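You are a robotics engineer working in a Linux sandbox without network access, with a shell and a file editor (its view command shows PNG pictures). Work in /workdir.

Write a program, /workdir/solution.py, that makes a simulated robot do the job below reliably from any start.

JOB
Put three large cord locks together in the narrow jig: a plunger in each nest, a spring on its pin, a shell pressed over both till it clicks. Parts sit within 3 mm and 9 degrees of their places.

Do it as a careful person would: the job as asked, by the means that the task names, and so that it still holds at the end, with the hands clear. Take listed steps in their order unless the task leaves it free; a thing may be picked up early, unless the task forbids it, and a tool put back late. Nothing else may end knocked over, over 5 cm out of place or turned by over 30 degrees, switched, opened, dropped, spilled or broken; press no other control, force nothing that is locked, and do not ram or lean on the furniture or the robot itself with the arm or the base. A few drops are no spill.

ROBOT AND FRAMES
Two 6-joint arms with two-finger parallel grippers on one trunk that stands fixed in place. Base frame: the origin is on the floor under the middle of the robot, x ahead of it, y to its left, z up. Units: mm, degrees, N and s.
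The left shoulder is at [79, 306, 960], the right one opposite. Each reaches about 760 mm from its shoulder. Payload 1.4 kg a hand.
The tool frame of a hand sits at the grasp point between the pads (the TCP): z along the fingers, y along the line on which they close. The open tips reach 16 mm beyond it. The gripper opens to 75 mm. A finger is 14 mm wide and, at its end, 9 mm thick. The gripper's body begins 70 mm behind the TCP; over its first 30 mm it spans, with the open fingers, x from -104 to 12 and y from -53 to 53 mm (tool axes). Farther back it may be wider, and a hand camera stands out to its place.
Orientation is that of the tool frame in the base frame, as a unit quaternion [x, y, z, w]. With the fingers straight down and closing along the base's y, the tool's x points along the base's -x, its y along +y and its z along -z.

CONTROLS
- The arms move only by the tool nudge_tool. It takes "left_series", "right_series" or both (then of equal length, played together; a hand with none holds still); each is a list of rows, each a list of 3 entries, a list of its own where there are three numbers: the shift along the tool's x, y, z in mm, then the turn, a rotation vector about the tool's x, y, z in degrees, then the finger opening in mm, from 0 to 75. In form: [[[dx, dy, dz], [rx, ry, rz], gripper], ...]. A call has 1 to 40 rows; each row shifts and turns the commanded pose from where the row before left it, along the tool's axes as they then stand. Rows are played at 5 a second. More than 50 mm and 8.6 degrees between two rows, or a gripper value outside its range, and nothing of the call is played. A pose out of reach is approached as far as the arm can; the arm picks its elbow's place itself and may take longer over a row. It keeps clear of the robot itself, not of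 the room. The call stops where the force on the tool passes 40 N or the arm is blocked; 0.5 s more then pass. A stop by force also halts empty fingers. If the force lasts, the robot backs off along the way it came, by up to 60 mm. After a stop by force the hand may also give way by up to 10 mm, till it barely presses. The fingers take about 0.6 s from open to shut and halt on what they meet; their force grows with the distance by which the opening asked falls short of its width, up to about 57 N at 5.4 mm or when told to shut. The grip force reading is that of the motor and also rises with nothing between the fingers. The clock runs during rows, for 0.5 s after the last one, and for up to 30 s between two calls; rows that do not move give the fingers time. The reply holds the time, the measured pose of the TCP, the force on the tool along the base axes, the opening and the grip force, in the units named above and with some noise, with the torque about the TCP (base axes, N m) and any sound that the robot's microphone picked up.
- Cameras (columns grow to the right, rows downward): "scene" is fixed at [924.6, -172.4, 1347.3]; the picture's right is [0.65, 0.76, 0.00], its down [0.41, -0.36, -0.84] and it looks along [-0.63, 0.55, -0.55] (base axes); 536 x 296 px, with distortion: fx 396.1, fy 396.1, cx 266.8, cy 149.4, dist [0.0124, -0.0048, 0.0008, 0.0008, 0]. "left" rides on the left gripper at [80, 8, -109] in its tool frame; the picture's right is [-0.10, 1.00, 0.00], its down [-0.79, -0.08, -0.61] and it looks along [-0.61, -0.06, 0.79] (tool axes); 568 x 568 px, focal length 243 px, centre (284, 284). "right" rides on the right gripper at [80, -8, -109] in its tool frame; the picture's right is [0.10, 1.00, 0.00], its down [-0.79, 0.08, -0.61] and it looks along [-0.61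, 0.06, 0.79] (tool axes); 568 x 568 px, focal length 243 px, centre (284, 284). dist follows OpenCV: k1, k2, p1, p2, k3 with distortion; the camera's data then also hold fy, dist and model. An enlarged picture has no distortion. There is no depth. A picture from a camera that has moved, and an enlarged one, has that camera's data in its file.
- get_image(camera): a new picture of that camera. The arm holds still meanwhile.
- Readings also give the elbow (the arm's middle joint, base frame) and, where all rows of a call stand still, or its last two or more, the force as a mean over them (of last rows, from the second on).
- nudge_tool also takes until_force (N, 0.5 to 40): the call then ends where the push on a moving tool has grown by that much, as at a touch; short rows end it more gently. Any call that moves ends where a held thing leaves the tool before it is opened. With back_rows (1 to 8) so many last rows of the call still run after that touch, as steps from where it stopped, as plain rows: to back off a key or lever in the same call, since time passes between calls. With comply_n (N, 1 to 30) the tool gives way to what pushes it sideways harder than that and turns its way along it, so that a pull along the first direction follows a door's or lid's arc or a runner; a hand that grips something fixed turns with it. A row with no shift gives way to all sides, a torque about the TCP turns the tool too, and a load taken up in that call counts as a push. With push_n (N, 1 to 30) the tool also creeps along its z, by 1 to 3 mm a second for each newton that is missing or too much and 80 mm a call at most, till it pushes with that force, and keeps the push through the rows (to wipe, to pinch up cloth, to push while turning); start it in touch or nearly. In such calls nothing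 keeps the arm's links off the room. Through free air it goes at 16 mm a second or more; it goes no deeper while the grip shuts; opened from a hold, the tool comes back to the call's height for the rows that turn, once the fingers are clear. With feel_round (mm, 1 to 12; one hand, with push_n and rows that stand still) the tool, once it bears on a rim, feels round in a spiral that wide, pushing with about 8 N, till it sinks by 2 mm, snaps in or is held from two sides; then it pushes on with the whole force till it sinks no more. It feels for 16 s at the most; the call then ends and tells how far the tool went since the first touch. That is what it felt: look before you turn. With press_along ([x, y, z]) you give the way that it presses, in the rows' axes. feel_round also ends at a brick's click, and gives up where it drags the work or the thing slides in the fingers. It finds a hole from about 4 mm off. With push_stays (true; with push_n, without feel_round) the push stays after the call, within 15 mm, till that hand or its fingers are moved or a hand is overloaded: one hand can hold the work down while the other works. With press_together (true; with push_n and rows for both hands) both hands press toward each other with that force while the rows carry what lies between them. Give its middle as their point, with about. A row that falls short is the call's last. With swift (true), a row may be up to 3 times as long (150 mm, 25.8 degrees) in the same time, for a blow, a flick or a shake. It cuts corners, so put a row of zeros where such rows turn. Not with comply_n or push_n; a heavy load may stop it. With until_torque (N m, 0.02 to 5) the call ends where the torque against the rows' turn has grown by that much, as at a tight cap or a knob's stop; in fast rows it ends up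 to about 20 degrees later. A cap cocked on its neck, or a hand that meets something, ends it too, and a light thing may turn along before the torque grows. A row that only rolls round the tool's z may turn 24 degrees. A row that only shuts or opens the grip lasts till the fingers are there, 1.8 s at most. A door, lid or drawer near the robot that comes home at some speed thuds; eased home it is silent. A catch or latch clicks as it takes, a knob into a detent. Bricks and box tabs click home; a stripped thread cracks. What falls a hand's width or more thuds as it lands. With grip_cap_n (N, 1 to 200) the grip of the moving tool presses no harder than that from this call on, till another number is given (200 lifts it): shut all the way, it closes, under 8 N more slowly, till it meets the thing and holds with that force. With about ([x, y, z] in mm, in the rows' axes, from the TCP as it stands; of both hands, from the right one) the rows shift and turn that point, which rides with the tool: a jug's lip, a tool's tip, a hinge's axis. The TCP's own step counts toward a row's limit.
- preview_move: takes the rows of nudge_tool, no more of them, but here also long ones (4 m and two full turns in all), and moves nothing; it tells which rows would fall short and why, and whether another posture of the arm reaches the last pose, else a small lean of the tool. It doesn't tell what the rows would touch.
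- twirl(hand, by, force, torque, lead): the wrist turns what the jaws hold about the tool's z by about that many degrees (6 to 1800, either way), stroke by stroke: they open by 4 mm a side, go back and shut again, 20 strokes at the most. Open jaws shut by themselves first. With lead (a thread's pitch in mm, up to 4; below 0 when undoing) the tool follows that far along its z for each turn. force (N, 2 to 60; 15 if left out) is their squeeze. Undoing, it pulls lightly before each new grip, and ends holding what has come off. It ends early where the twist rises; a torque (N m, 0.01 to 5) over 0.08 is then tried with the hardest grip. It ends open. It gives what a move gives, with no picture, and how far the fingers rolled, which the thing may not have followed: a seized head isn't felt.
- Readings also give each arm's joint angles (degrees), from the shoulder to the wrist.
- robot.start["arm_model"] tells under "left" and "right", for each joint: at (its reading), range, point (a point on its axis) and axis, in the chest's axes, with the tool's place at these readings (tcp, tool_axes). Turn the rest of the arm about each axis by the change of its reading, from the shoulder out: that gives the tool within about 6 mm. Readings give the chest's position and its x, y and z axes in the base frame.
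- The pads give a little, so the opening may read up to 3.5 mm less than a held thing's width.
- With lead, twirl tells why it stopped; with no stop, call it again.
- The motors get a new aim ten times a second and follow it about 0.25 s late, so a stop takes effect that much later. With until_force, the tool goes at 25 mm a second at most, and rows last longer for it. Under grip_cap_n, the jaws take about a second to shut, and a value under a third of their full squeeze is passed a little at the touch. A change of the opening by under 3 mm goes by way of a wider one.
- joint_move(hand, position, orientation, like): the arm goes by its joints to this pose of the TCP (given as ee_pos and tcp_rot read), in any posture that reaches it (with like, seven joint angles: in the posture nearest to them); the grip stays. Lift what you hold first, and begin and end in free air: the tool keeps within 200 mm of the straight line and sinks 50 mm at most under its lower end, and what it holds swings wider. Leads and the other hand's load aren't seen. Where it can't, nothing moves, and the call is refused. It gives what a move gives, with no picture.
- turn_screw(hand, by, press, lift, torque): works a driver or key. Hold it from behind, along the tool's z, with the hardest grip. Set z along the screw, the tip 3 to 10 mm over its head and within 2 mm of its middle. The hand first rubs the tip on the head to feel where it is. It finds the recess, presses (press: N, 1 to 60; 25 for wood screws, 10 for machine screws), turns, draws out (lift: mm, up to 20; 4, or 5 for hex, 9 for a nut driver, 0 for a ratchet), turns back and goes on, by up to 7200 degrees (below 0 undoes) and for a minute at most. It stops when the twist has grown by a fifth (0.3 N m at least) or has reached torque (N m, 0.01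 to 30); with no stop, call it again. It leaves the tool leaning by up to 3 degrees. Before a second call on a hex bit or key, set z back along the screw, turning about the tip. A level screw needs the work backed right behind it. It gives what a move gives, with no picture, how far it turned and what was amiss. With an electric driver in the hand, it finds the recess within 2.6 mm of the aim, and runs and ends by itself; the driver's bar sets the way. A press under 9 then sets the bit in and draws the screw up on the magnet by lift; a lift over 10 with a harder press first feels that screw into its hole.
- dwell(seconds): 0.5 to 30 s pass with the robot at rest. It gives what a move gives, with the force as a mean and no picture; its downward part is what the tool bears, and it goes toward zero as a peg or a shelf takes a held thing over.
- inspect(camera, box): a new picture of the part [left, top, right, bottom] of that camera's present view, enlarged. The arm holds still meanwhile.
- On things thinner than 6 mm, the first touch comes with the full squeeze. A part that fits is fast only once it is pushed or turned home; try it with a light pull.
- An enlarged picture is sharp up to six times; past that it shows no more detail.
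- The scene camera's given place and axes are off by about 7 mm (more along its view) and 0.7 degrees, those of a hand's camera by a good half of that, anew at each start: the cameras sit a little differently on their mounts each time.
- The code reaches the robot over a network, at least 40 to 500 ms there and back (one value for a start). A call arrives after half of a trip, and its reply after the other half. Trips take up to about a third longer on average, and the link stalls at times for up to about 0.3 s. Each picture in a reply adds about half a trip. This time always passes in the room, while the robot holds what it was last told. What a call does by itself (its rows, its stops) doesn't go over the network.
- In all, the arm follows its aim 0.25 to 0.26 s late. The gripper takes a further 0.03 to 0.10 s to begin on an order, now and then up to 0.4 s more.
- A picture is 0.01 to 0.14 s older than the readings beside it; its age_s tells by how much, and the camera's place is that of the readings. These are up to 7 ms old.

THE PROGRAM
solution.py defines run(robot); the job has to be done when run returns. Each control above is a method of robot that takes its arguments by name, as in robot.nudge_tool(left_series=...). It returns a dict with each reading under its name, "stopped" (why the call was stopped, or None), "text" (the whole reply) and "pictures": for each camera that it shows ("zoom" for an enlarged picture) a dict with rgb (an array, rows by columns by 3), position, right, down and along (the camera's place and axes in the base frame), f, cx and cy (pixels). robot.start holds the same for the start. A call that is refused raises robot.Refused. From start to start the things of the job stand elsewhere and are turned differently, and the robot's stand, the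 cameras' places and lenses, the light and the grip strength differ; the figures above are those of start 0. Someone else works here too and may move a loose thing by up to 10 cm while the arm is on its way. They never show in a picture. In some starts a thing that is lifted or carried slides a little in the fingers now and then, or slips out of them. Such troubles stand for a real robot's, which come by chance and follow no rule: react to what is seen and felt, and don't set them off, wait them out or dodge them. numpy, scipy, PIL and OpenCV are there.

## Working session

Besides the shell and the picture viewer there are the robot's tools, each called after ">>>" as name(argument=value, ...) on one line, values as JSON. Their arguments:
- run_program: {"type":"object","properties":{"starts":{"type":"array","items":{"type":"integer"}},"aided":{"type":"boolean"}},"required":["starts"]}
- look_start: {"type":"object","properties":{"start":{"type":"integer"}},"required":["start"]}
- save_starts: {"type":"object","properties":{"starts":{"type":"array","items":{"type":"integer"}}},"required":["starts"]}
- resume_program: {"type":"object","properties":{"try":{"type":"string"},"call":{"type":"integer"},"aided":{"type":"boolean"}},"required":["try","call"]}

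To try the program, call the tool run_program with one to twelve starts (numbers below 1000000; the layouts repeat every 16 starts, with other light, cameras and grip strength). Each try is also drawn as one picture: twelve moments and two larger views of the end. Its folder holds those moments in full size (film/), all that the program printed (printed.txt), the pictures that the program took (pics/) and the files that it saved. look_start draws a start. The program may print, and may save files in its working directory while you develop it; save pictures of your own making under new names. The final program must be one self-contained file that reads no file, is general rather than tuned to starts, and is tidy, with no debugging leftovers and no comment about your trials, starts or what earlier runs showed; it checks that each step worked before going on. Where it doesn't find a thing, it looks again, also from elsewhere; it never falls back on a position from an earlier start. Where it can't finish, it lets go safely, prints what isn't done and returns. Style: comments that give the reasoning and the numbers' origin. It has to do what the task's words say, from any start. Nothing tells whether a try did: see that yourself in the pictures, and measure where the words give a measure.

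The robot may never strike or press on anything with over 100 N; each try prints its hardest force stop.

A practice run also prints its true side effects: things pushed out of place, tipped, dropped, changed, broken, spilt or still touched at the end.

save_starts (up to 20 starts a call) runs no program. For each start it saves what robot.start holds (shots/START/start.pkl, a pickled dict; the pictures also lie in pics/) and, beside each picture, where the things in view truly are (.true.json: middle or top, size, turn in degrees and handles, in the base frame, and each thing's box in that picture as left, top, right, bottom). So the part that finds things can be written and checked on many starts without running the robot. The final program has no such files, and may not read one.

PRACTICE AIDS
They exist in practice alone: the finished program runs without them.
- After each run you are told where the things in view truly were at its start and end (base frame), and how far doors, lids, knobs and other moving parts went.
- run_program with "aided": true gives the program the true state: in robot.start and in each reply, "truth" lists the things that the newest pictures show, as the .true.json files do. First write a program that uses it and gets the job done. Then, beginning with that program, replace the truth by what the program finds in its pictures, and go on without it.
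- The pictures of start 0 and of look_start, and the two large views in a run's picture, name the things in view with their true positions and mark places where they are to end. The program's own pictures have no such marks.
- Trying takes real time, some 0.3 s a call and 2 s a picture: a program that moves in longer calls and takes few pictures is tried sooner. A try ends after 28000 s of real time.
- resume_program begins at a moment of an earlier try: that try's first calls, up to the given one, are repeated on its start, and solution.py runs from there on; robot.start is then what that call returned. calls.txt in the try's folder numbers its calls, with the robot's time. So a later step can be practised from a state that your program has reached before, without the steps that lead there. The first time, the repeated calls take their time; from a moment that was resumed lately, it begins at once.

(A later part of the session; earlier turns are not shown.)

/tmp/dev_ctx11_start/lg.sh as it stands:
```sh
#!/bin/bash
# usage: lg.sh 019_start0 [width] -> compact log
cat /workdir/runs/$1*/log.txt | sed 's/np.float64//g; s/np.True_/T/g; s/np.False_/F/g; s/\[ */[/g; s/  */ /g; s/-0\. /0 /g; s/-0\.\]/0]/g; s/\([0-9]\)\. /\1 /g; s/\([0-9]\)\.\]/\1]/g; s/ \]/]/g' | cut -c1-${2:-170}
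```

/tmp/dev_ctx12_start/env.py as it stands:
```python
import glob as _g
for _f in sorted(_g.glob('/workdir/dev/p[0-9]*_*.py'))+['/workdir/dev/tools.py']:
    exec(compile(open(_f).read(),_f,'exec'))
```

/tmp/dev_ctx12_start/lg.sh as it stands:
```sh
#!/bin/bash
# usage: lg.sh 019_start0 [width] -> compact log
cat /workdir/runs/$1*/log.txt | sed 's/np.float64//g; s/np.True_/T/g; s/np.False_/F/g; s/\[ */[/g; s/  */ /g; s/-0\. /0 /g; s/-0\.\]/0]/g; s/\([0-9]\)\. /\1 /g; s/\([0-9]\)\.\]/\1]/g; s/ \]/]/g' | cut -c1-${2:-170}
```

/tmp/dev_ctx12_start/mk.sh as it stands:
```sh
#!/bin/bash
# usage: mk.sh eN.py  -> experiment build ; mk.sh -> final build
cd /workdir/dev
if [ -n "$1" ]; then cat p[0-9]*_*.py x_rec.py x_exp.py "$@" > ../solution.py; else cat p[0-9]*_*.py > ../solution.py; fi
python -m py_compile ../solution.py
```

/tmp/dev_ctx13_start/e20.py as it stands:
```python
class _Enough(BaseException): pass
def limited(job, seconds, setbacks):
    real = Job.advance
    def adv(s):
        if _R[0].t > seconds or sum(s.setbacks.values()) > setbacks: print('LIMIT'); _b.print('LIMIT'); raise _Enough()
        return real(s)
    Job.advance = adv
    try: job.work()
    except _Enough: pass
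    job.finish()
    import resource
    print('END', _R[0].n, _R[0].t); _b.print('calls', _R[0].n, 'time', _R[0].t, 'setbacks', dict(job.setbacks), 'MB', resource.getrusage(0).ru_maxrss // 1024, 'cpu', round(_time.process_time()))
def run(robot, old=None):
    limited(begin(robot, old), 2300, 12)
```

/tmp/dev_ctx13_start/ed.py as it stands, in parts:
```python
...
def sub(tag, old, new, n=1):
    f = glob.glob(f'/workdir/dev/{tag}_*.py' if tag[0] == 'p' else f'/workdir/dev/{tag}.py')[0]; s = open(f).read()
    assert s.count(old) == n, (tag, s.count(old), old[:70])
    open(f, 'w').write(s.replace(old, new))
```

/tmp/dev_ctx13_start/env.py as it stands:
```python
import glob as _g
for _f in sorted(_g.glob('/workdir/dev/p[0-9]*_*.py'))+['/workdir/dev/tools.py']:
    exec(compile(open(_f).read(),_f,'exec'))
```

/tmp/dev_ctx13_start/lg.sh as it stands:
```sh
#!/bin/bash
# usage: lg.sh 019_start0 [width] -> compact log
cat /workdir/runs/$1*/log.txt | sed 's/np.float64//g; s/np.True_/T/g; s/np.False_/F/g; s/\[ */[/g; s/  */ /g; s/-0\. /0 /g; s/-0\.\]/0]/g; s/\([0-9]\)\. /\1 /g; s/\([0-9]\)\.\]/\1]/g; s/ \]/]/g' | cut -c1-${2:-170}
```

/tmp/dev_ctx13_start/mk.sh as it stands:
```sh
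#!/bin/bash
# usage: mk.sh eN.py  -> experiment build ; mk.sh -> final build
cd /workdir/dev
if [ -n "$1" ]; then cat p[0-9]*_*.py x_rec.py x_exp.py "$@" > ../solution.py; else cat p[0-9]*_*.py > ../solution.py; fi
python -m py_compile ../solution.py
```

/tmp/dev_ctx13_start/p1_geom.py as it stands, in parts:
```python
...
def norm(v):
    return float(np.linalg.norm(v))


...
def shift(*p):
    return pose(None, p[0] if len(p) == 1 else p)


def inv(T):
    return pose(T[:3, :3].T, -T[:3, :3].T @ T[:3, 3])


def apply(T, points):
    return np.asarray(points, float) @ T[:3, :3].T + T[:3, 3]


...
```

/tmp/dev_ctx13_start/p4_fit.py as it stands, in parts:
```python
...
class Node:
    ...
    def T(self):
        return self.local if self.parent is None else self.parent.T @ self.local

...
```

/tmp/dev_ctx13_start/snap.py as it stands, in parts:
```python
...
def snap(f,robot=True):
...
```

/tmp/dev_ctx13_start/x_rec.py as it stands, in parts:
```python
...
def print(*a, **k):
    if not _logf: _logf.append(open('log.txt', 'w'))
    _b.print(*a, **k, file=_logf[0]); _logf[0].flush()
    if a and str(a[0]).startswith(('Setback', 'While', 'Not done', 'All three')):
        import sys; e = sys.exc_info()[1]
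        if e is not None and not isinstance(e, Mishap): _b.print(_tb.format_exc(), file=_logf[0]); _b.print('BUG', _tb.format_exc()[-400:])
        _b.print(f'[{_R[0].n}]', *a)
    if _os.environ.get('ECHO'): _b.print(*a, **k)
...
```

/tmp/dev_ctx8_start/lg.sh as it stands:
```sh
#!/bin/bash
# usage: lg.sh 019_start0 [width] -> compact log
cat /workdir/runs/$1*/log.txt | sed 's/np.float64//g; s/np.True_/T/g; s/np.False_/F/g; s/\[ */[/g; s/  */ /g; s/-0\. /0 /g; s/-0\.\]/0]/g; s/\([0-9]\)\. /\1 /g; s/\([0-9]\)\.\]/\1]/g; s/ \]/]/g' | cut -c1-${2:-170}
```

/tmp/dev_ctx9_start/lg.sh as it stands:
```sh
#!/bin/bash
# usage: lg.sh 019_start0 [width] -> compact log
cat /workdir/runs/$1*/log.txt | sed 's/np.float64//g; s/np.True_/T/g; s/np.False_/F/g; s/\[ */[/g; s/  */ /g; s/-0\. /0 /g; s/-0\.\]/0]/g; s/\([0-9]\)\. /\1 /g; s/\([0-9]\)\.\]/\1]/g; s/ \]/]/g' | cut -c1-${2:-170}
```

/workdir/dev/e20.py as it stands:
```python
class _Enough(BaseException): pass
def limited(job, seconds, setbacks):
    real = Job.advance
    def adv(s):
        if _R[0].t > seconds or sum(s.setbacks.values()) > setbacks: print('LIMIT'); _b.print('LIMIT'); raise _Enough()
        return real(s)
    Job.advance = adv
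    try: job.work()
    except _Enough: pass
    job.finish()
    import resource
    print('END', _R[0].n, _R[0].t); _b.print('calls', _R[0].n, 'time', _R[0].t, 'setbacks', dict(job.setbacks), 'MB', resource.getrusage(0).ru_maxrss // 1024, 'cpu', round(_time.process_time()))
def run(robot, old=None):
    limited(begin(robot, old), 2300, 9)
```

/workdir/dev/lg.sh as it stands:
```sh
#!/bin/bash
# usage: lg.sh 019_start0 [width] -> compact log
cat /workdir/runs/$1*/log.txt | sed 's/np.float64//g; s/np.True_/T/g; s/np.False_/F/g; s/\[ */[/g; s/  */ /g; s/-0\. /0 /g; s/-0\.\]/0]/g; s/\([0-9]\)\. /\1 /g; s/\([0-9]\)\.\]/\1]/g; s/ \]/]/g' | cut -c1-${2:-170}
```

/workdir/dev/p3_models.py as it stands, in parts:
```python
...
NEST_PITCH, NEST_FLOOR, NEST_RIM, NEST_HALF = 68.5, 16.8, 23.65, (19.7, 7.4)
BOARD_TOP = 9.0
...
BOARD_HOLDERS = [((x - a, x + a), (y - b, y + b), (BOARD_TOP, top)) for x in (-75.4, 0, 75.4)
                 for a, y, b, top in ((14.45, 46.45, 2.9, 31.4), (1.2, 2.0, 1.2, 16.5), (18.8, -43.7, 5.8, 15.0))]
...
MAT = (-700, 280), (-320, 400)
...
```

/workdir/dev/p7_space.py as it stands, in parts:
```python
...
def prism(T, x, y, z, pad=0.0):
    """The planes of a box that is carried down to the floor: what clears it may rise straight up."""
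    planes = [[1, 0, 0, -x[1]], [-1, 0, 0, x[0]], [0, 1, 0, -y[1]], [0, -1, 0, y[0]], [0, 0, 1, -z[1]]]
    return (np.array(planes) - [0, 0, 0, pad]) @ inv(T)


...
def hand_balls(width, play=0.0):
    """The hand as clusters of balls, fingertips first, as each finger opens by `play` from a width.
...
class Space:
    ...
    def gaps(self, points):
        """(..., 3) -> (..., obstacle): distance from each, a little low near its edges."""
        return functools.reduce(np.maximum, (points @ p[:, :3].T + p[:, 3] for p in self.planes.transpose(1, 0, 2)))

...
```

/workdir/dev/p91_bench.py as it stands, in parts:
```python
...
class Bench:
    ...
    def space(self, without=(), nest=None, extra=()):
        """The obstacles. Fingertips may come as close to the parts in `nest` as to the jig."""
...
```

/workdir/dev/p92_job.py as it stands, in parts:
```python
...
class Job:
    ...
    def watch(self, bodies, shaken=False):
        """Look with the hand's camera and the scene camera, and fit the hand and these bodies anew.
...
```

```bash
cd /workdir/dev; cat > v13.py <<'E'
from snap import *
f=sys.argv[1]
job,(bodies,*sh),k=snap(f)
B,arm=job.bench,job.arm
job.watch(bodies)
part=bodies[0]
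J=B.jig.T
print('tool in jig',(inv(J)@arm.tool.T).round(2),'opening',arm.opening,arm.width)
sp=B.space(without=[part])
names=['mat','board','jig','ears','n0','n1','n2']+[p.kind.name+str(apply(inv(J),p.T[:3,3]).round()) for p in B.parts if p is not part]+['holder%d'%i for i in range(9)]+list('abcde')
for ci,(pts,rad,_,_) in enumerate(hand_balls(round(arm.opening))):
    g=sp.gaps(apply(arm.tool.T,pts))
    for j in np.argsort(g.min(0))[:3]:
        i=g[:,j].argmin(); print(ci,names[j],round(g[i,j],1),'rad',round(rad[i],1),'pt',pts[i].round(1))
# obstacles' points in the tool frame
for p in B.parts:
    if p.nest is not None or norm(p.T[:3,3]-part.T[:3,3])<80:
        c=apply(inv(arm.tool.T)@p.T,p.shape.corners); print(p.kind.name,p.nest,'x',c[:,0].min().round(),c[:,0].max().round(),'y',c[:,1].min().round(),c[:,1].max().round(),'z',c[:,2].min().round(),c[:,2].max().round())
        top=apply(inv(arm.tool.T),p.T[:3,3]+Z*p.kind.half[2]); print('  top',top.round(1))
for n in (0,):
    for a in(-1,1):
        for b in(-1,1): print('nest corner',apply(inv(arm.tool.T)@J,[(n-1)*NEST_PITCH+a*NEST_HALF[0],b*NEST_HALF[1],NEST_RIM]).round(1))
for x in (-80,-70,-60,-50,-40,-30): print('jig edge',apply(inv(arm.tool.T)@J,[x,-26,NEST_FLOOR]).round(1))
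E
OMP_NUM_THREADS=1 python v13.py /workdir/data/035_start41/0135_watch.pkl
```

```text
tool in jig [[ -0.66  -0.65   0.38 -50.32]
 [ -0.56   0.76   0.32 -47.14]
 [ -0.5   -0.    -0.87  30.29]
 [  0.     0.     0.     1.  ]] opening 18.96 18.9
0 jig 0.4 rad 0.0 pt [-4.2 18.5 17.4]
0 plunger[-68.   0.  28.] 12.0 rad 0.5 pt [-26.4  20.    5.5]
0 n0 12.2 rad 0.4 pt [-20.9  20.    5.5]
1 jig 10.0 rad 0.2 pt [ 7. 20.  0.]
1 plunger[-68.   0.  28.] 10.6 rad 0.7 pt [-32.  20.   0.]
1 spring[-68.   0.  40.] 13.5 rad 0.8 pt [-25.9  26.5 -11.5]
2 spring[-68.   0.  40.] 18.6 rad 1.1 pt [-21.7  34.5 -30. ]
2 holder0 21.2 rad 1.0 pt [  7.5  -9.5 -30. ]
2 plunger[-68.   0.  28.] 23.1 rad 1.0 pt [ -7.1  34.5 -30. ]
3 spring[-68.   0.  40.] 31.0 rad 1.4 pt [ -2.7  35.5 -47. ]
3 plunger[-68.   0.  28.] 31.1 rad 1.4 pt [ -2.7  35.5 -47. ]
3 holder0 33.7 rad 1.5 pt [ 12.    9.5 -47. ]
4 spring[-68.   0.  40.] 72.8 rad 2.6 pt [-75.  53. -62.]
4 plunger[-68.   0.  28.] 80.0 rad 2.6 pt [-75.  53. -62.]
4 holder0 89.9 rad 2.6 pt [-75.   26.5 -62. ]
5 spring[-68.   0.  40.] 51.4 rad 2.0 pt [-32.  53. -62.]
5 plunger[-68.   0.  28.] 58.7 rad 2.0 pt [-32.  53. -62.]
5 holder0 68.5 rad 2.0 pt [-32.   26.5 -62. ]
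6 plunger[-68.   0.  28.] 36.8 rad 1.8 pt [ 12.  53. -62.]
6 spring[-68.   0.  40.] 37.0 rad 1.8 pt [ -3.  53. -62.]
6 holder0 46.7 rad 1.8 pt [ 12.   39.8 -62. ]
7 holder0 54.8 rad 10 pt [  85.   -9. -113.]
7 spring[-97. -79.  17.] 65.1 rad 14 pt [  72.    9. -111.]
7 holder1 69.7 rad 10 pt [  85.   -9. -113.]
8 spring[-68.   0.  40.] 107.9 rad 46 pt [ -44.    0. -120.]
8 plunger[-68.   0.  28.] 115.1 rad 46 pt [ -44.    0. -120.]
8 holder0 124.9 rad 46 pt [ -44.    0. -120.]
spring None x 49.0 62.0 y 4.0 9.0 z -25.0 -8.0
  top [ 51.1   6.3 -24.1]
plunger 0 x -29.0 2.0 y 35.0 59.0 z -4.0 25.0
  top [-19.5  47.4   0.2]
spring 0 x -26.0 -13.0 y 45.0 50.0 z -9.0 9.0
  top [-23.9  47.6  -7.3]
shell None x -14.0 26.0 y -6.0 7.0 z -2.0 34.0
  top [-1.1  0.7  4. ]
nest corner [ 5.9 54.8  4.1]
nest corner [-2.4 66.1  8.9]
nest corner [-20.1  29.3  19.1]
nest corner [-28.4  40.6  23.8]
jig edge [14.4 35.4  7.2]
jig edge [ 7.8 28.9 11. ]
jig edge [ 1.2 22.4 14.8]
jig edge [-5.4 15.9 18.6]
jig edge [-12.    9.4  22.4]
jig edge [-18.6   3.   26.2]
```

```bash
cd /workdir/dev; cp -r /workdir/dev /tmp/dev_ctx14_start; cat t36.py; cat ed.py; ./lg.sh 035_start41 150 | grep -v "^ fix\|^ obs\|^ seek\|^ at\|^ bear\|^ slide" | sed -n '52,110p'
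```

```text
from env import *
import time,os
BN=pickle.load(open('bench.pkl','rb')); TR=pickle.load(open('truth.pkl','rb'))
WORLDS=pickle.load(open('worlds.pkl','rb'))
class Fake:
    def __init__(s,st): s.start=st
def world(k):
    st,Jt=WORLDS[k]; b=BN[k]; job=Job(Fake(st)); B=job.bench; C=shift(float(os.environ.get('FAR',0))*unit((Jt[:3,3]-[60,0,0])*[1,1,0])); J=C@Jt; D=J@inv(b['jig']); b={n:D@b[n] for n in ('cam','board','leaflet')}
    B.scene.node.reset(b['cam'],None); B.jig=Node(J,JIG); B.board=Node(b['board'],BOARD); B.leaflet=Node(b['leaflet'],LEAFLET)
    f=[Node(J,block(*SIDEBOARD)),Node(J@NEXT_LEAFLET,LEAFLET),B.leaflet]; B.blockers+=f; B.furniture+=f
    for a in B.arms: a.sync(a.chain.forward(PARKED[a.hand]))
    for t in TR[k]:
        kind=[x for x in KINDS if x.name in t['name']][0]; Rz=rot(Z*t['yaw']*DEG); c=np.array(t['centre'])
        rest=np.eye(3) if t['tilt']<20 else rot(Y*np.pi/2) if kind is PLUNGER and c[2]>754 else rot(X*np.pi/2)
        if t['tilt']>20 and kind is SPRING: Rz=rot(Z*(t['yaw']+90)*DEG)
        c[2]=(749 if t['foot_top_z'][0]>745 else 740)+kind.height(rest); B.parts.append(Part(kind,C@pose(Rz@rest,c),spread(1,1)))
    return job
def tilt(T): return np.arccos(-T[2,2])/DEG
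def play(job):
    B=job.bench; t0=time.time(); order=best_order(B); print(''.join(k.name[1]+str(n) for k,n in order),f'[{time.time()-t0:.0f}s]',end=' ')
    for kind,nest in order:
        for _ in range(5):
            t0=time.time(); P=Planner(B,kind,nest); parts=B.loose(kind); bl=P.blocker() if P.last.min()>3*REGRASP else None
            if bl: parts=[bl]; P=Planner(B,bl.kind,nest,parts); print('BLOCKER',bl.kind.name,end=' ')
            g=P.grasp(parts,job.grudge)
            if g and g.stroke is not None:
                p=g.part; Ti=inv(B.jig.T); tool=p.T@g.grip; print('SHOVE',g.arm.hand,f'c{g.cost:.0f} tilt {tilt(tool):.0f}','tip',(Ti[:3,:3]@(apply(tool,16*Z)-p.T[:3,3])).round(1),'stroke',(Ti[:3,:3]@g.stroke).round(),f'[{time.time()-t0:.0f}s]',end=' | '); p.reset(shift(g.stroke*0.4)@p.T,spread(1,1)); continue
            if g is None:
                print('NO PLAN',kind.name,nest,'last',P.last.min().round(1),end=' | '); p=B.loose(kind)[0]; p.reset(B.seat(kind,nest),None); p.nest=nest; break
            p,arm=g.part,g.arm; tool=p.T@g.grip; hold=inv(g.grip)
            if g.rough:
                across=hold[:3,:3]@g.axis; hold=pose(swing(across,Y*np.sign(across[1]))@hold[:3,:3],hold[:3,3]*[1,0,1])
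            p.parent=arm.tool; p.reset(hold,None); arm.width=g.width
            try: T,final=P.target(arm,p,0 if p.kind is kind else np.inf)
            except Mishap as e: print('NO TARGET',end=' | '); T,final=B.seat(kind,nest),True
            print(f'{kind.name[:2]}{nest}{"" if final else "*"}{"R" if g.rough else ""}:{arm.hand[0]}{"xyz"[np.abs(g.axis).argmax()]} {tilt(tool):.0f}/{tilt(T@inv(hold)):.0f} c{g.cost:.0f}'+(f' [{time.time()-t0:.0f}s]' if time.time()-t0>5 else ''),end=' | ')
            p.parent=None; p.reset(T,spread(1,1))
            if final: p.nest=nest; break
        else: print('LOOP',end=' | ')
    print(flush=True)
if __name__=='__main__':
  for k in map(int,sys.argv[1:]):
    print(k,end=': '); play(world(k))
import glob
def sub(tag, old, new, n=1):
    f = glob.glob(f'/workdir/dev/{tag}_*.py' if tag[0] == 'p' else f'/workdir/dev/{tag}.py')[0]; s = open(f).read()
    assert s.count(old) == n, (tag, s.count(old), old[:70])
    open(f, 'w').write(s.replace(old, new))
 examine 200 0 [('shell', True, True, '[0 0.1 -0.1]'), ('plunger', True, False, '[0.4 -0.2 -0.5]'), ('spring', True, False, '[0.3 0.2 -0.5]')]
FETCH plunger 1 t=392 call 200
 grasp left cost 3.9 (seat 0.1) [-265.2 -106.4 11.4] axis [0 1 0] tilt 30 rough False stroke None cpu 0
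 confirm 206 plunger [-265.1 -106.6 11.4] up [0 0 1] doubt 0.0 nest None home False moved [-0.1 -0.1 0]
 grasp left cost 3.8 (seat 0.1) [-265.1 -106.6 11.4] axis [0 1 0] tilt 30 rough False stroke None cpu 0
 BLOCKED
 grip 221 0 5.3 
 target t=433 final True [0 0 28.8] up [0 0 1] tilt 30 cpu 0
 grip 248 14.3 14.4 
 examine 251 1 [('plunger', True, False, '[-0.4 -0.1 -0.3]')]
FETCH plunger 2 t=489 call 251
 grasp right cost 17.1 (seat 0.9) [21.2 -230.5 3.1] axis [-1 0 0] tilt 60 rough False stroke None cpu 18
 confirm 260 plunger [20 -228.1 3.5] up [0 1 0] doubt 0.0 nest None home False moved [0.9 2.5 0.4]
 grasp right cost 16.9 (seat 0.9) [20 -228.1 3.5] axis [-1 0 0] tilt 60 rough False stroke None cpu 0
 grip 271 0 29.6 
 target t=555 final False [-50 -259 11.4] up [0 0 1] tilt 30 cpu 1
 grip 284 38.6 38.6 
 confirm 289 plunger [-50.7 -258.2 11.5] up [0 0 1] doubt 0.0 nest None home False moved [-0.1 0.9 -1.3]
FETCH plunger 2 t=582 call 289
 grasp left cost 1.3 (seat 0.9) [-50.7 -258.2 11.5] axis [0 -1 0] tilt 42 rough False stroke None cpu 0
 confirm 298 plunger [-50.6 -258.3 11.8] up [0 0 1] doubt 1.6 nest None home False moved [0 -0.2 0.3]
 grasp left cost 3.0 (seat 0.9) [-50.6 -258.3 11.8] axis [0 -1 0] tilt 42 rough False stroke None cpu 0
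 grip 305 0 5.3 
 target t=625 final True [68.5 0 28.8] up [0 0 1] tilt 42 cpu 0
 grip 323 14.3 14.2 
 examine 326 2 [('plunger', True, False, '[-0.6 -0.2 -0.3]')]
FETCH spring 1 t=659 call 326
 grasp left cost 0.2 (seat 0.1) [63.9 -282.8 8.4] axis [0.9 0.5 0] tilt 30 rough False stroke None cpu 0
 confirm 332 spring [63.5 -282.9 8.3] up [0 0 1] doubt 0.0 nest None home False moved [-0.3 0.2 0]
 grasp left cost 0.2 (seat 0.1) [63.5 -282.9 8.3] axis [0.8 0.6 0] tilt 30 rough False stroke None cpu 0
 grip 342 0 3.9 
 target t=688 final True [-0.5 -0.1 40.2] up [0 0 1] tilt 30 cpu 0
 grip 361 12.9 12.5 
 spring? True [0.99 1 0.99 0 0 0 0]
 examine 364 1 [('plunger', True, False, '[0.2 0 -0.2]'), ('spring', True, False, '[0.1 0 -0.2]')]
FETCH spring 2 t=723 call 364
 grasp left cost 0.9 (seat 0.4) [-97.2 -78.9 17.4] axis [1 -0.2 0] tilt 42 rough False stroke None cpu 0
 confirm 370 spring [-97.9 -78.2 17.2] up [0 0 1] doubt 0.0 nest None home False moved [0 1 -0.2]
 grasp left cost 0.8 (seat 0.4) [-97.9 -78.2 17.2] axis [1 -0.2 0] tilt 42 rough False stroke None cpu 0
 grip 384 0 3.7 
 target t=767 final True [67.9 -0.3 40.3] up [0 0 1] tilt 42 cpu 0
 BLOCKED
 grip 414 12.7 12.7 
 spring? True [0.98 0.91 0.97 0 0 0 0]
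 examine 417 2 [('plunger', True, False, '[-0.5 0 -0.2]'), ('spring', True, False, '[-0.5 0 -0.2]')]
FETCH shell 1 t=825 call 417
 grasp left cost 13.7 (seat 1.2) [-48.5 -44.7 13.3] axis [0 -1 0] tilt 49 rough False stroke None cpu 10
 confirm 423 shell [-48.6 -44.7 13.5] up [0.1 0 1] doubt 0.0 nest None home False moved [-0.1 0.1 0.2]
 grasp left cost 11.5 (seat 1.2) [-48.6 -44.7 13.5] axis [0 -1 0] tilt 32 rough False stroke None cpu 0
 BLOCKED
 BLOCKED
 BLOCKED
Setback: the fingers did not get round the shell
FETCH shell 1 t=915 call 456
 grasp left cost 17.9 (seat 1.2) [-48.4 -44.8 13.3] axis [0 -1 0] tilt 31 rough False stroke None cpu 10
 confirm 462 shell [-48.6 -44.7 13.5] up [-0.1 0 1] doubt 0.0 nest None home False moved [-0.1 0.2 0.2]
 grasp left cost 17.8 (seat 1.2) [-48.6 -44.7 13.5] axis [0 1 0] tilt 29 rough False stroke None cpu 0
 BLOCKED
 BLOCKED
```

```bash
cd /workdir/dev; cat > /tmp/ed1.py <<'E'
from ed import sub
sub('p91', """        floors = [prism(J, *MAT, (0, 0)), prism(B, (-110, 110), (-64, 64), (0, BOARD_TOP)),
                  prism(J, (-105, 105), (-26, 26), (0, NEST_FLOOR)), prism(J, (-128, 128), (-12, 12), (0, 6))]
""", """        slabs = [prism(B, (-110, 110), (-64, 64), (0, BOARD_TOP)), prism(J, (-105.7, 105.7), (-26.2, 26.2), (0, NEST_FLOOR))]
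        floors = [prism(J, *MAT, (0, 0)), *slabs, prism(J, (-128, 128), (-12, 12), (0, 6))]
""")
sub('p91', """        others += [prism(B, *holder) for holder in BOARD_HOLDERS]
""", """        others += [prism(B, *holder) for holder in BOARD_HOLDERS]
        # A fingertip that goes far down beside a slab must keep well off its side, or it lands on its edge.
        others += [planes @ shift(0, 0, 5.5) for planes in slabs]
""")
E
PYTHONPATH=. python /tmp/ed1.py
export OMP_NUM_THREADS=1
(mkdir -p /tmp/old && cp /tmp/dev_ctx14_start/*.py /tmp/dev_ctx14_start/{bench,truth,worlds}.pkl /tmp/old/ && cd /tmp/old && sed -i 's#/workdir/dev/p\[#/tmp/old/p[#' env.py && timeout 570 python t36.py 1 2 5 9 0 3 4 6 7 8 10 11 12 13 14 15 > /tmp/t36_old.txt 2>&1) &
timeout 570 python t36.py 1 2 5 9 0 3 4 6 7 8 10 11 12 13 14 15 > /tmp/t36_new.txt 2>&1; wait; paste -d'\n' /tmp/t36_old.txt /tmp/t36_new.txt
```

```text
1: l0p0h0l1l2p1p2h1h2 [2s] pl0:ly 33/33 c0 | sp0:ly 18/18 c0 | sh0:ly 33/33 c1 | pl1:ly 33/33 c2 | pl2:ly 36/36 c3 | sp1:ly 24/24 c0 | sp2R:lx 39/31 c22 [23s] | sh1:ly 30/30 c3 | sh2:ly 36/36 c6 | 
1: l0p0h0l1l2p1p2h1h2 [2s] pl0:ly 33/33 c0 | sp0:ly 18/18 c0 | sh0:ly 33/33 c1 | pl1:ly 36/36 c2 | pl2:ly 39/39 c3 | sp1:ly 24/24 c0 | sp2R:lx 39/31 c23 [25s] | sh1:ly 30/30 c3 | sh2:ly 36/36 c6 | 
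2: l0p0h0l1l2p1p2h1h2 [2s] pl0:ly 39/39 c1 | sp0:lx 18/18 c0 | sh0:ly 15/15 c1 | pl1:ly 18/18 c2 | pl2:lx 42/42 c6 | sp1:ly 33/33 c0 | sp2*R:lx 19/7 c26 [25s] | sp2:lx 27/27 c0 | sh1:ly 30/30 c1 | sh2:ly 42/42 c2 | 
2: l0p0h0l1l2p1p2h1h2 [2s] pl0:ly 39/39 c1 | sp0:lx 18/18 c0 | sh0:ly 15/15 c1 | pl1:ly 18/18 c2 | pl2:lx 42/42 c6 | sp1:ly 33/33 c0 | sp2*R:lx 19/7 c29 [26s] | sp2:lx 27/27 c0 | sh1:ly 30/30 c1 | sh2:ly 42/42 c2 | 
5: l2p2h2l1p1h1l0p0h0 [0s] pl2:ly 54/54 c9 | sp2:lx 54/54 c6 | sh2*:ly 21/21 c15 [13s] | sh2:ly 56/56 c11 | pl1:ly 42/42 c1 | sp1:ly 42/42 c3 | sh1*:ry 21/21 c7 [12s] | sh1:ly 45/45 c3 | pl0R:ly 33/33 c18 [38s] | SHOVE right c61 tilt 48 tip [0.9 2.3 6.7] stroke [ 17. -22.   0.] [20s] | sp0*R:rx 45/45 c39 [17s] | sp0:lx 51/39 c7 | sh0:lx 48/48 c7 | 
5: l2p2h2l1p1h1l0p0h0 [0s] pl2:ly 54/54 c9 | sp2:lx 54/54 c6 | sh2*:ly 21/21 c15 [14s] | sh2:ly 56/56 c11 | pl1:ly 42/42 c1 | sp1:ly 42/42 c3 | sh1*:ry 21/21 c7 [13s] | sh1:ly 45/45 c3 | pl0R:ly 33/33 c18 [39s] | SHOVE right c64 tilt 48 tip [0.9 2.3 6.7] stroke [ 17. -22.   0.] [20s] | sp0*R:rx 48/48 c40 [20s] | sp0:lx 51/39 c7 | sh0:lx 48/48 c7 | 
9: l0p0h0l1l2p1p2h1h2 [2s] pl0:ly 21/21 c0 | sp0:ly 18/18 c0 | sh0:ly 45/45 c3 | pl1:ly 27/27 c3 | pl2*:lx 18/18 c28 [32s] | pl2*:lx 21/69 c16 [33s] | pl2:ly 42/42 c1 | sp1:lx 27/27 c0 | sp2:ly 42/42 c1 | sh1:lx 39/39 c6 | sh2*R:lz 48/48 c46 [18s] | sh2*:rx 60/30 c17 [14s] | sh2:ly 45/45 c3 | 
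9: l0p0h0l1l2p1p2h1h2 [2s] pl0:ly 21/21 c0 | sp0:ly 18/18 c0 | sh0:lx 39/39 c6 | pl1:ly 27/27 c3 | pl2*:lx 18/18 c28 [35s] | pl2*:rx 21/69 c16 [33s] | pl2:ly 42/42 c1 | sp1:lx 27/27 c0 | sp2:ly 42/42 c1 | sh1:ly 45/45 c6 | sh2*R:lz 48/48 c46 [20s] | sh2*:rx 60/30 c17 [15s] | sh2:ly 45/45 c3 | 
0: l0p0h0l1l2p1p2h1h2 [2s] pl0:ly 21/21 c2 | sp0:lx 18/18 c0 | sh0:ly 21/21 c1 | pl1:lx 0/0 c7 | pl2:lx 45/45 c8 [22s] | sp1:lx 18/18 c0 | sp2:ly 18/18 c0 | sh1:ly 30/30 c4 | sh2:lx 24/24 c8 | 
0: l0p0h0l1l2p1p2h1h2 [3s] pl0:ly 21/21 c2 | sp0:lx 18/18 c0 | sh0:ly 21/21 c1 | pl1:lx 0/0 c7 | pl2:lx 45/45 c8 [22s] | sp1:lx 18/18 c0 | sp2:ly 24/24 c0 | sh1:ly 30/30 c4 | sh2:lx 24/24 c8 | 
3: l0p0h0l1l2p1p2h1h2 [1s] pl0:rx 33/33 c5 | sp0:lx 18/18 c0 | sh0:ly 21/21 c1 | pl1:rx 33/33 c5 | pl2*:ry 57/33 c14 [33s] | pl2:ly 39/39 c1 | sp1:ly 24/24 c0 | sp2:rx 39/39 c1 | sh1:ly 45/45 c4 | sh2:rx 33/33 c9 | 
3: l0p0h0l1l2p1p2h1h2 [2s] pl0:rx 33/33 c5 | sp0:lx 18/18 c0 | sh0:ly 21/21 c1 | pl1:rx 33/33 c5 | pl2*:ry 57/33 c14 [35s] | pl2:ly 39/39 c1 | sp1:ly 24/24 c0 | sp2:rx 39/39 c1 | sh1:ly 45/45 c4 | sh2*:ry 15/15 c8 [21s] | sh2:ly 39/39 c2 | 
4: l2p2h2l1p1h1l0p0h0 [1s] pl2:ly 51/51 c5 | sp2:ly 51/51 c2 | sh2:ly 54/54 c5 | pl1:rx 45/45 c8 | sp1:ly 39/39 c1 | sh1:ly 51/51 c4 | pl0R:ly 31/32 c17 [40s] | sp0:ry 42/42 c5 | sh0:ly 27/27 c3 | 
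4: l2p2h2l1p1h1l0p0h0 [1s] pl2:ly 51/51 c5 | sp2:ly 51/51 c2 | sh2:ly 54/54 c5 | pl1:rx 45/45 c8 | sp1:ly 39/39 c1 | sh1:ly 51/51 c4 | pl0R:ly 41/41 c18 [39s] | sp0:ry 42/42 c5 | sh0:ly 27/27 c3 | 
6: l2p2h2l1p1h1l0p0h0 [2s] pl2:ly 51/51 c3 | sp2:lx 48/48 c2 | sh2:rx 42/42 c6 | pl1:ly 33/33 c2 | sp1:ly 33/33 c0 | sh1*:ry 30/30 c8 [15s] | sh1:ly 33/33 c2 | pl0*:ry 48/48 c6 [32s] | pl0:ly 30/30 c0 | sp0:lx 33/33 c4 | sh0*:rx 33/33 c29 [14s] | sh0:lx 60/30 c16 [13s] | 
6: l2p2h2l1p1h1l0p0h0 [1s] pl2:ly 51/51 c3 | sp2:lx 48/48 c2 | sh2:rx 42/42 c6 | pl1:ly 33/33 c2 | sp1:ly 33/33 c0 | sh1*:ry 30/30 c8 [15s] | sh1:ly 33/33 c2 | pl0*:ry 48/48 c6 [31s] | pl0:ly 30/30 c0 | sp0:lx 33/33 c4 | sh0*:rx 33/33 c29 [16s] | sh0:lx 60/30 c16 [13s] | 
7: l0p0h0l1l2p1p2h1h2 [1s] pl0:ry 45/45 c3 | sp0:rx 39/39 c1 | sh0:ry 48/48 c4 | pl1:ry 33/33 c3 | pl2*:rz 51/39 c29 [37s] | pl2:ry 33/57 c7 | sp1:rx 33/33 c1 | sp2:rx 39/39 c2 | sh1:ry 42/42 c4 | sh2:rx 48/48 c7 | 
7: l0p0h0l1l2p1p2h1h2 [1s] pl0:ry 45/45 c3 | sp0:rx 39/39 c2 | sh0:ry 48/48 c4 | pl1:ry 33/33 c3 | pl2*:rz 51/39 c29 [41s] | pl2:ry 33/57 c7 | sp1:rx 33/33 c1 | sp2:ry 33/33 c2 | sh1:ry 42/42 c4 | sh2:rx 48/48 c7 | 
8: l0p0h0l1l2p1p2h1h2 [2s] pl0:ly 24/24 c0 | sp0:lx 18/18 c0 | sh0:ly 18/18 c1 | pl1:ly 21/21 c2 | pl2:rx 45/45 c6 | sp1:ly 18/18 c0 | sp2:ly 39/39 c2 | sh1:ly 24/24 c2 | sh2:rx 45/45 c8 | 
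8: l0p0h0l1l2p1p2h1h2 [2s] pl0:ly 24/24 c0 | sp0:lx 18/18 c0 | sh0:ly 18/18 c1 | pl1:ly 21/21 c2 | pl2:rx 45/45 c6 | sp1:ly 18/18 c0 | sp2:ly 39/39 c2 | sh1:ly 24/24 c2 | sh2:rx 45/45 c8 | 
10: l2p2h2l1p1h1l0p0h0 [1s] pl2:ly 48/48 c2 | sp2:lx 48/48 c2 | sh2:rx 39/39 c6 | pl1:ly 33/33 c0 | sp1:lx 42/42 c1 | sh1:rx 33/33 c6 | pl0:rx 30/30 c7 | sp0:rx 42/42 c3 | sh0*:rz 24/24 c29 [12s] | sh0*:rx 60/30 c15 [13s] | sh0:ly 36/36 c2 | 

11: l0p0h0l1l2p1p2h1h2 [1s] pl0:ly 27/27 c4 | sp0:ly 12/12 c1 | sh0:ly 36/36 c5 | pl1:ly 24/24 c4 | pl2:lx 18/18 c5 | sp1:ly 18/18 c2 | sp2:lx 18/18 c2 | sh1:ly 33/33 c6 | sh2*R:lx 33/33 c46 [14s] | sh2:lx 60/30 c21 [8s] | 
```

```bash
cd /workdir/dev; export OMP_NUM_THREADS=1; (timeout 400 python t36.py 10 12 14 > /tmp/a.txt 2>&1 &) ; timeout 400 python t36.py 11 13 15 > /tmp/b.txt 2>&1; sleep 20; cat /tmp/a.txt /tmp/b.txt; cat ../runs/03[45]*/printed.txt; ./mk.sh e20.py
```

```text
10: l2p2h2l1p1h1l0p0h0 [2s] pl2:ly 48/48 c2 | sp2:lx 48/48 c2 | sh2:rx 39/39 c6 | pl1:ly 33/33 c0 | sp1:lx 42/42 c1 | sh1:rx 33/33 c6 | pl0:rx 30/30 c7 | sp0:rx 42/42 c3 | sh0*:rz 24/24 c29 [12s] | sh0*:rx 60/30 c15 [14s] | sh0:ly 36/36 c2 | 
11: l0p0h0l1l2p1p2h1h2 [3s] pl0:ly 27/27 c4 | sp0:ly 12/12 c1 | sh0:ly 36/36 c5 | pl1:ly 24/24 c4 | pl2:lx 18/18 c5 | sp1:ly 18/18 c2 | sp2:lx 18/18 c2 | sh1:ly 33/33 c6 | sh2*R:lx 33/33 c47 [15s] | sh2:lx 60/30 c21 [9s] | 
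13: l0p0h0l1l2p1p2h1h2 [2s] pl0:ly 18/18 c0 | sp0:ly 18/18 c0 | sh0:ly 33/33 c1 | pl1:ly 0/0 c3 | pl2:lx 3/3 c8 | sp1:lx 18/18 c0 | sp2:ly 33/33 c7 | sh1:ly 18/18 c3 | sh2:ly 12/12 c3 | 
15: l2p2h2l1p1h1l0p0h0 [1s] pl2:ly 48/48 c2 | sp2:lx 48/48 c2 | sh2:rx 39/39 c8 | pl1:ly 33/33 c0 | sp1:ry 45/45 c1 | sh1:ly 36/36 c2 | pl0*R:ry 55/53 c24 [40s] | pl0:ly 30/30 c0 | sp0:ry 42/42 c6 | sh0:rx 36/36 c8 | 
[458] Setback: the fingers did not get round the spring
[465] Setback: the spring is hidden from both cameras
[472] Setback: the spring does not lie where it was seen
[643] All three cord locks are put together.
calls 643 time 1462.2 setbacks {0: 3} MB 333 cpu 498
[168] Setback: no clear way was found for the right arm
[170] Setback: no clear way was found for the right arm
[172] Setback: no clear way was found for the right arm
[514] All three cord locks are put together.
calls 514 time 1014.1 setbacks {2: 3} MB 278 cpu 388
[155] Setback: the fingers did not get round the shell
[455] Setback: the fingers did not get round the shell
[483] Setback: the fingers did not get round the shell
[667] All three cord locks are put together.
calls 667 time 1385.3 setbacks {0: 1, 1: 2} MB 327 cpu 491
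[414] Setback: the shell has turned in the fingers
[501] All three cord locks are put together.
calls 501 time 1046.8 setbacks {2: 1} MB 277 cpu 349
```

>>> run_program(starts=[39,42])

```text
start 39: the program ran to its end; ended at 1347 s after 612 calls; force stops 0; side effects: none; picture: runs/036_start39/film.png
truly, at the start (base frame, mm): large lock plunger middle [533.0, -211.0, 752.0], turned -62.0 degrees; large lock plunger middle [405.0, 162.0, 752.0], turned 71.0 degrees; large lock plunger middle [335.0, -146.0, 743.0], turned 84.0 degrees; large lock shell middle [413.0, 107.0, 754.0], turned 132.0 degrees; large lock shell middle [518.0, -104.0, 754.0], turned 0.0 degrees; large lock shell middle [342.0, -210.0, 754.0], turned -133.0 degrees; buckle prong half middle [334.0, 285.0, 746.0], turned -98.0 degrees; lock parts board middle [428.0, -62.0, 756.0], turned -90.0 degrees; buckle socket half middle [428.0, 287.0, 746.0], turned -88.0 degrees; buckle prong half middle [334.0, 377.0, 746.0], turned -96.0 degrees; buckle socket half middle [428.0, 379.0, 746.0], turned -82.0 degrees; first sideboard drawer middle [622.0, -535.0, 914.0], slid to 0.0 (shut 0.0, open 300.0); buckle prong half middle [334.0, 471.0, 746.0], turned -90.0 degrees; buckle socket half middle [428.0, 471.0, 746.0], turned -85.0 degrees; leaflet middle [751.0, -56.0, 873.0], turned -93.0 degrees
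truly, at the end (base frame, mm): large lock plunger middle [565.0, -62.0, 770.0], turned 90.0 degrees; large lock plunger middle [565.0, 6.0, 770.0], turned 90.0 degrees; large lock plunger middle [565.0, -130.0, 770.0], turned 90.0 degrees; large lock shell middle [565.0, -130.0, 779.0], turned 90.0 degrees; large lock shell middle [565.0, 6.0, 779.0], turned 90.0 degrees; large lock shell middle [565.0, -62.0, 779.0], turned -91.0 degrees; buckle prong half middle [334.0, 471.0, 746.0], turned -90.0 degrees; buckle prong half middle [334.0, 377.0, 746.0], turned -96.0 degrees; buckle socket half middle [428.0, 471.0, 746.0], turned -85.0 degrees; buckle prong half middle [334.0, 285.0, 746.0], turned -98.0 degrees; buckle socket half middle [428.0, 379.0, 746.0], turned -82.0 degrees; buckle socket half middle [428.0, 287.0, 746.0], turned -88.0 degrees; first sideboard drawer middle [622.0, -535.0, 914.0], slid to 0.0 (shut 0.0, open 300.0)
truly, parts that move: first sideboard drawer slides from 0 (shut) to 300 (open) mm: 0 at the start, 0 to 0 on the way, 0 at the end; first sideboard door turns from 0 (shut) to 88 (open) degrees: 0 at the start, 0 to 0 on the way, 0 at the end
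[389] Setback: the fingers did not get round the spring
[428] Setback: the fingers did not get round the spring
[612] All three cord locks are put together.
calls 612 time 1346.7 setbacks {2: 2} MB 277 cpu 510

start 42: the program ran to its end; ended at 1146 s after 613 calls; force stops 0; side effects: none; picture: runs/036_start42/film.png
truly, at the start (base frame, mm): large lock plunger middle [342.0, 2.0, 752.0], turned -46.0 degrees; large lock plunger middle [389.0, -151.0, 752.0], turned 85.0 degrees; large lock plunger middle [614.0, -189.0, 752.0], turned -67.0 degrees; large lock spring middle [310.0, -129.0, 748.0], turned 170.0 degrees; large lock shell middle [402.0, -201.0, 754.0], turned -167.0 degrees; large lock shell middle [380.0, 5.0, 746.0], turned 86.0 degrees; large lock shell middle [488.0, -61.0, 763.0], turned 67.0 degrees; buckle socket half middle [241.0, 152.0, 746.0], turned -43.0 degrees; buckle prong half middle [176.0, 85.0, 746.0], turned -53.0 degrees; buckle socket half middle [176.0, 217.0, 746.0], turned -37.0 degrees; lock parts board middle [497.0, -75.0, 756.0], turned -51.0 degrees; leaflet middle [685.0, 90.0, 873.0], turned -47.0 degrees; leaflet middle [377.0, 483.0, 873.0], turned -45.0 degrees
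truly, at the end (base frame, mm): large lock shell middle [585.0, 2.0, 779.0], turned -45.0 degrees; large lock shell middle [537.0, 50.0, 779.0], turned -46.0 degrees; large lock shell middle [633.0, -46.0, 779.0], turned 134.0 degrees; leaflet middle [377.0, 483.0, 873.0], turned -45.0 degrees; buckle socket half middle [111.0, 282.0, 746.0], turned -40.0 degrees; buckle socket half middle [176.0, 217.0, 746.0], turned -37.0 degrees; buckle socket half middle [241.0, 152.0, 746.0], turned -43.0 degrees
truly, parts that move: first sideboard drawer slides from 0 (shut) to 300 (open) mm: 0 at the start, 0 to 0 on the way, 0 at the end; first sideboard door turns from 0 (shut) to 88 (open) degrees: 0 at the start, 0 to 0 on the way, 0 at the end
[613] All three cord locks are put together.
calls 613 time 1146.2 setbacks {} MB 278 cpu 402
```

```bash
cd /workdir/dev; cat /tmp/a.txt | cut -c1-400; ./lg.sh 036_start39 150 | grep -v "^ fix\|^ obs\|^ seek\|^ at\|^ bear\|^ slide\|^ grip\|spring?"
```

```text
10: l2p2h2l1p1h1l0p0h0 [2s] pl2:ly 48/48 c2 | sp2:lx 48/48 c2 | sh2:rx 39/39 c6 | pl1:ly 33/33 c0 | sp1:lx 42/42 c1 | sh1:rx 33/33 c6 | pl0:rx 30/30 c7 | sp0:rx 42/42 c3 | sh0*:rz 24/24 c29 [12s] | sh0*:rx 60/30 c15 [14s] | sh0:ly 36/36 c2 | 
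12: l0p0h0l1l2p1p2h1h2 [1s] pl0:lx 27/27 c5 | sp0:lx 30/30 c0 | sh0:lx 27/27 c5 | pl1:lx 33/33 c7 | pl2*:ry 57/57 c20 [30s] | pl2:lx 39/39 c6 | sp1:lx 36/36 c0 | sp2:lx 42/42 c1 | sh1:lx 33/33 c7 | sh2*:lx 30/30 c33 [24s] | sh2*:rx 60/30 c21 [14s] | sh2:lx 39/39 c6 | 
14: l0p0h0l1l2p1p2h1h2 [2s] pl0:ly 24/24 c0 | sp0:lx 18/18 c0 | sh0:ly 18/18 c1 | pl1*:ly 21/21 c16 [23s] | pl1:ly 36/54 c8 | pl2R:ly 38/37 c18 [29s] | sp1:ly 21/21 c0 | sp2:lx 33/33 c4 | sh1:ly 30/30 c2 | sh2:ly 36/36 c4 | 
survey 11 [564 -69 740] board [-3.4 -139.9 0] leaflet [-0.1 192 0] cpu 15
order ['pl0', 'sp0', 'sh0', 'pl1', 'pl2', 'sp1', 'sp2', 'sh1', 'sh2'] cpu 2
review t=11
 note 24 cpu 21 unsure set()
 found shell [-172.6 -153.9 14] up [-0.1 0 1] doubt 0.0 nest None home False
 found plunger [-227.8 -162 11.3] up [0 0 1] doubt 0.0 nest None home False
 found shell [39.8 -48.8 14] up [0 0 1] doubt 0.0 nest None home False
 found plunger [81 -232.1 3.1] up [0 1 0] doubt 0.0 nest None home False
 found plunger [147 -34 11.4] up [0 0 1] doubt 0.0 nest None home False
 found spring [-31.2 -41.7 8.4] up [0 0 1] doubt 0.7 nest None home False
 found spring [-4 -59.1 8.4] up [0 0 1] doubt 0.0 nest None home False
 found spring [203.2 -98.7 8.4] up [0 0 1] doubt 0.0 nest None home False
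 found spring [-114 4.1 2.6] up [0 1 0] doubt 1.5 nest None home False
 note 29 cpu 28 unsure set()
 note 34 cpu 6 unsure set()
 found shell [144.9 -225.2 14.2] up [0.2 0 1] doubt 0.4 nest None home False
FETCH plunger 0 t=99 call 34
 grasp right cost 3.7 (seat 1.4) [-227.8 -162 11.3] axis [0 1 0] tilt 48 rough False stroke None cpu 0
 confirm 40 plunger [-227.4 -161.8 11.2] up [0 0 1] doubt 0.0 nest None home False moved [0.1 -0.3 -0.1]
 grasp right cost 3.7 (seat 1.4) [-227.4 -161.8 11.2] axis [0 1 0] tilt 45 rough False stroke None cpu 0
 target t=134 final True [-68.5 0 28.8] up [0 0 1] tilt 45 cpu 0
 examine 88 0 [('plunger', True, False, '[0.1 0 -0.4]')]
FETCH spring 0 t=202 call 88
 grasp right cost 1.5 (seat 0.2) [203.2 -98.7 8.4] axis [1 0.2 0] tilt 33 rough False stroke None cpu 1
 confirm 94 spring [203.4 -99.1 8.4] up [0 0 1] doubt 0.0 nest None home False moved [-0.3 -0.3 0]
 grasp right cost 1.5 (seat 0.2) [203.4 -99.1 8.4] axis [1 0.2 0] tilt 33 rough False stroke None cpu 0
 target t=239 final True [-68.3 0.1 40.1] up [0 0 1] tilt 33 cpu 0
 examine 125 0 [('plunger', True, False, '[0.2 -0.1 -0.3]'), ('spring', True, False, '[0.2 -0.1 -0.3]')]
FETCH shell 0 t=278 call 125
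 grasp right cost 6.3 (seat 3.1) [39.8 -48.8 14] axis [0 1 0] tilt 47 rough False stroke None cpu 0
 confirm 131 shell [39 -49.5 14.1] up [0 0 1] doubt 0.0 nest None home False moved [-0.6 0.8 0.1]
 grasp right cost 6.2 (seat 3.1) [39 -49.5 14.1] axis [0 1 0] tilt 46 rough False stroke None cpu 0
 target t=316 final True [-68.3 -0.1 38.1] up [0 0 1] tilt 47 cpu 0
 examine 166 0 [('shell', True, True, '[-0.4 0.3 -0.2]'), ('plunger', True, False, '[0.4 -0.1 -0.4]'), ('spring', True, False, '[0.2 -0.1 -0.3]')]
FETCH plunger 1 t=375 call 166
 grasp right cost 2.5 (seat 0.6) [147 -34 11.4] axis [0 -1 0] tilt 42 rough False stroke None cpu 0
 confirm 172 plunger [147.4 -34.6 11.6] up [0 0 1] doubt 0.0 nest None home False moved [-0.6 -0.4 0.2]
 grasp right cost 2.5 (seat 0.6) [147.4 -34.6 11.6] axis [0 -1 0] tilt 42 rough False stroke None cpu 0
 target t=408 final True [0 0 28.8] up [0 0 1] tilt 41 cpu 0
 examine 205 1 [('plunger', True, False, '[0.1 0.1 -0.6]')]
FETCH plunger 2 t=459 call 205
 grasp right cost 28.7 (seat 0.4) [81 -232.1 3.1] axis [-1 0 0] tilt 18 rough False stroke None cpu 37
 confirm 211 plunger [80.6 -232.2 3.3] up [0 1 0] doubt 0.0 nest None home False moved [0 0.5 0.2]
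 grasp right cost 28.6 (seat 0.4) [80.6 -232.2 3.3] axis [-1 0 0] tilt 18 rough False stroke None cpu 9
 target t=523 final False [220 -259 3.1] up [0 1 0] tilt 18 cpu 2
 confirm 235 plunger [219.8 -261 3.2] up [0 1 0] doubt 0.0 nest None home False moved [0.9 1.2 -0.9]
FETCH plunger 2 t=546 call 235
 grasp right cost 15.8 (seat 0.4) [219.8 -261 3.2] axis [-1 0 0] tilt 57 rough False stroke None cpu 27
 confirm 241 plunger [218.5 -260.6 4] up [0 1 0] doubt 0.0 nest None home False moved [0.3 1.3 0.8]
 grasp right cost 15.4 (seat 0.4) [218.5 -260.6 4] axis [-1 0 0] tilt 60 rough False stroke None cpu 0
 target t=603 final False [220 -184 11.4] up [0 0 1] tilt 29 cpu 1
 confirm 269 plunger [219.2 -182.1 11.5] up [0 0 1] doubt 0.0 nest None home False moved [0.4 -0.1 0.6]
FETCH plunger 2 t=629 call 269
 grasp right cost 2.6 (seat 0.4) [219.2 -182.1 11.5] axis [0 -1 0] tilt 36 rough False stroke None cpu 0
 confirm 276 plunger [218.4 -182.5 11.7] up [0 0 1] doubt 0.0 nest None home False moved [-0.4 0.8 0.3]
 grasp right cost 2.6 (seat 0.4) [218.4 -182.5 11.7] axis [0 -1 0] tilt 36 rough False stroke None cpu 0
 target t=666 final True [68.5 0 28.8] up [0 0 1] tilt 36 cpu 0
 examine 311 2 [('plunger', True, False, '[0.2 0.1 -0.3]')]
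FETCH spring 1 t=716 call 311
 grasp right cost 1.2 (seat 0.0) [-4 -59.1 8.4] axis [-0.9 -0.3 0] tilt 24 rough False stroke None cpu 1
 confirm 317 spring [-3.1 -57.7 8.2] up [0 0 1] doubt 0.0 nest None home False moved [1.4 -0.9 -0.2]
 grasp right cost 0.7 (seat 0.0) [-3.1 -57.7 8.2] axis [-0.9 0.5 0] tilt 24 rough False stroke None cpu 1
 target t=755 final True [0.2 0.3 40] up [0 0 1] tilt 24 cpu 0
 examine 347 1 [('plunger', True, False, '[0 0 -0.4]'), ('spring', True, False, '[0.1 0 -0.4]')]
FETCH spring 2 t=791 call 347
 grasp right cost 3.0 (seat 0.0) [-31.2 -41.7 8.4] axis [0 1 0] tilt 33 rough False stroke None cpu 1
 confirm 353 spring [-32.3 -42.6 8.4] up [0 0 1] doubt 0.9 nest None home False moved [-0.9 1.1 0]
 grasp right cost 3.1 (seat 0.0) [-32.3 -42.6 8.4] axis [-0.6 0.8 0] tilt 36 rough False stroke None cpu 1
 BLOCKED
 BLOCKED
 BLOCKED
Setback: the fingers did not get round the spring
FETCH spring 2 t=884 call 390
 grasp right cost 4.1 (seat 0.0) [-32.9 -43.2 8.5] axis [-0.6 0.8 0] tilt 39 rough False stroke None cpu 1
 confirm 396 spring [-32.3 -42.7 8.5] up [0 0 1] doubt 0.0 nest None home False moved [0.5 -0.6 0.1]
 grasp right cost 3.4 (seat 0.0) [-32.3 -42.7 8.5] axis [-0.6 0.8 0] tilt 39 rough False stroke None cpu 0
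 BLOCKED
 BLOCKED
 BLOCKED
Setback: the fingers did not get round the spring
FETCH spring 2 t=962 call 429
 grasp right cost 4.1 (seat 0.0) [-33.3 -43.5 8.5] axis [0.5 0.9 0] tilt 27 rough False stroke None cpu 1
 confirm 435 spring [-32.2 -42.4 8.5] up [0 0 1] doubt 0.2 nest None home False moved [1.1 -1.1 0]
 grasp right cost 4.9 (seat 0.0) [-32.2 -42.4 8.5] axis [0.5 0.9 0] tilt 27 rough False stroke None cpu 0
 BLOCKED
 target t=1006 final True [68.8 0.2 40.3] up [0 0 1] tilt 27 cpu 0
 examine 477 2 [('plunger', True, False, '[0.1 -0.1 -0.3]'), ('spring', True, False, '[0.1 -0.2 -0.3]')]
FETCH shell 1 t=1058 call 477
 grasp right cost 4.4 (seat 2.2) [144.9 -225.2 14.2] axis [0 1 0] tilt 51 rough False stroke None cpu 0
 confirm 483 shell [145.1 -226 14.2] up [0.1 0 1] doubt 0.0 nest None home False moved [-0.8 -0.2 -0.1]
 grasp right cost 3.2 (seat 2.2) [145.1 -226 14.2] axis [0 1 0] tilt 49 rough False stroke None cpu 0
 target t=1094 final True [0 0 38] up [0 0 1] tilt 43 cpu 0
 examine 517 1 [('shell', True, True, '[0 0.5 -0.4]'), ('plunger', True, False, '[0.1 0.1 -0.5]'), ('spring', True, False, '[0.1 0 -0.4]')]
FETCH shell 2 t=1144 call 517
 grasp right cost 7.0 (seat 1.6) [-172.6 -153.9 14] axis [1 0 0] tilt 22 rough False stroke None cpu 0
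 confirm 523 shell [-173.3 -154.5 14.3] up [-0.1 0 1] doubt 0.0 nest None home False moved [-0.6 0.7 0.3]
 grasp right cost 7.0 (seat 1.6) [-173.3 -154.5 14.3] axis [1 0 0] tilt 22 rough False stroke None cpu 0
 target t=1180 final True [68.6 -0.2 38.1] up [0 0 1] tilt 21 cpu 0
 BLOCKED
 BLOCKED
 examine 597 2 [('shell', True, True, '[-0.4 0 0]'), ('plunger', True, False, '[-0.3 -0.2 -0.3]'), ('spring', True, False, '[0.1 -0.2 -0.3]')]
review t=1311
 note 611 cpu 17 unsure set()
All three cord locks are put together.
END 612 1346.7
```

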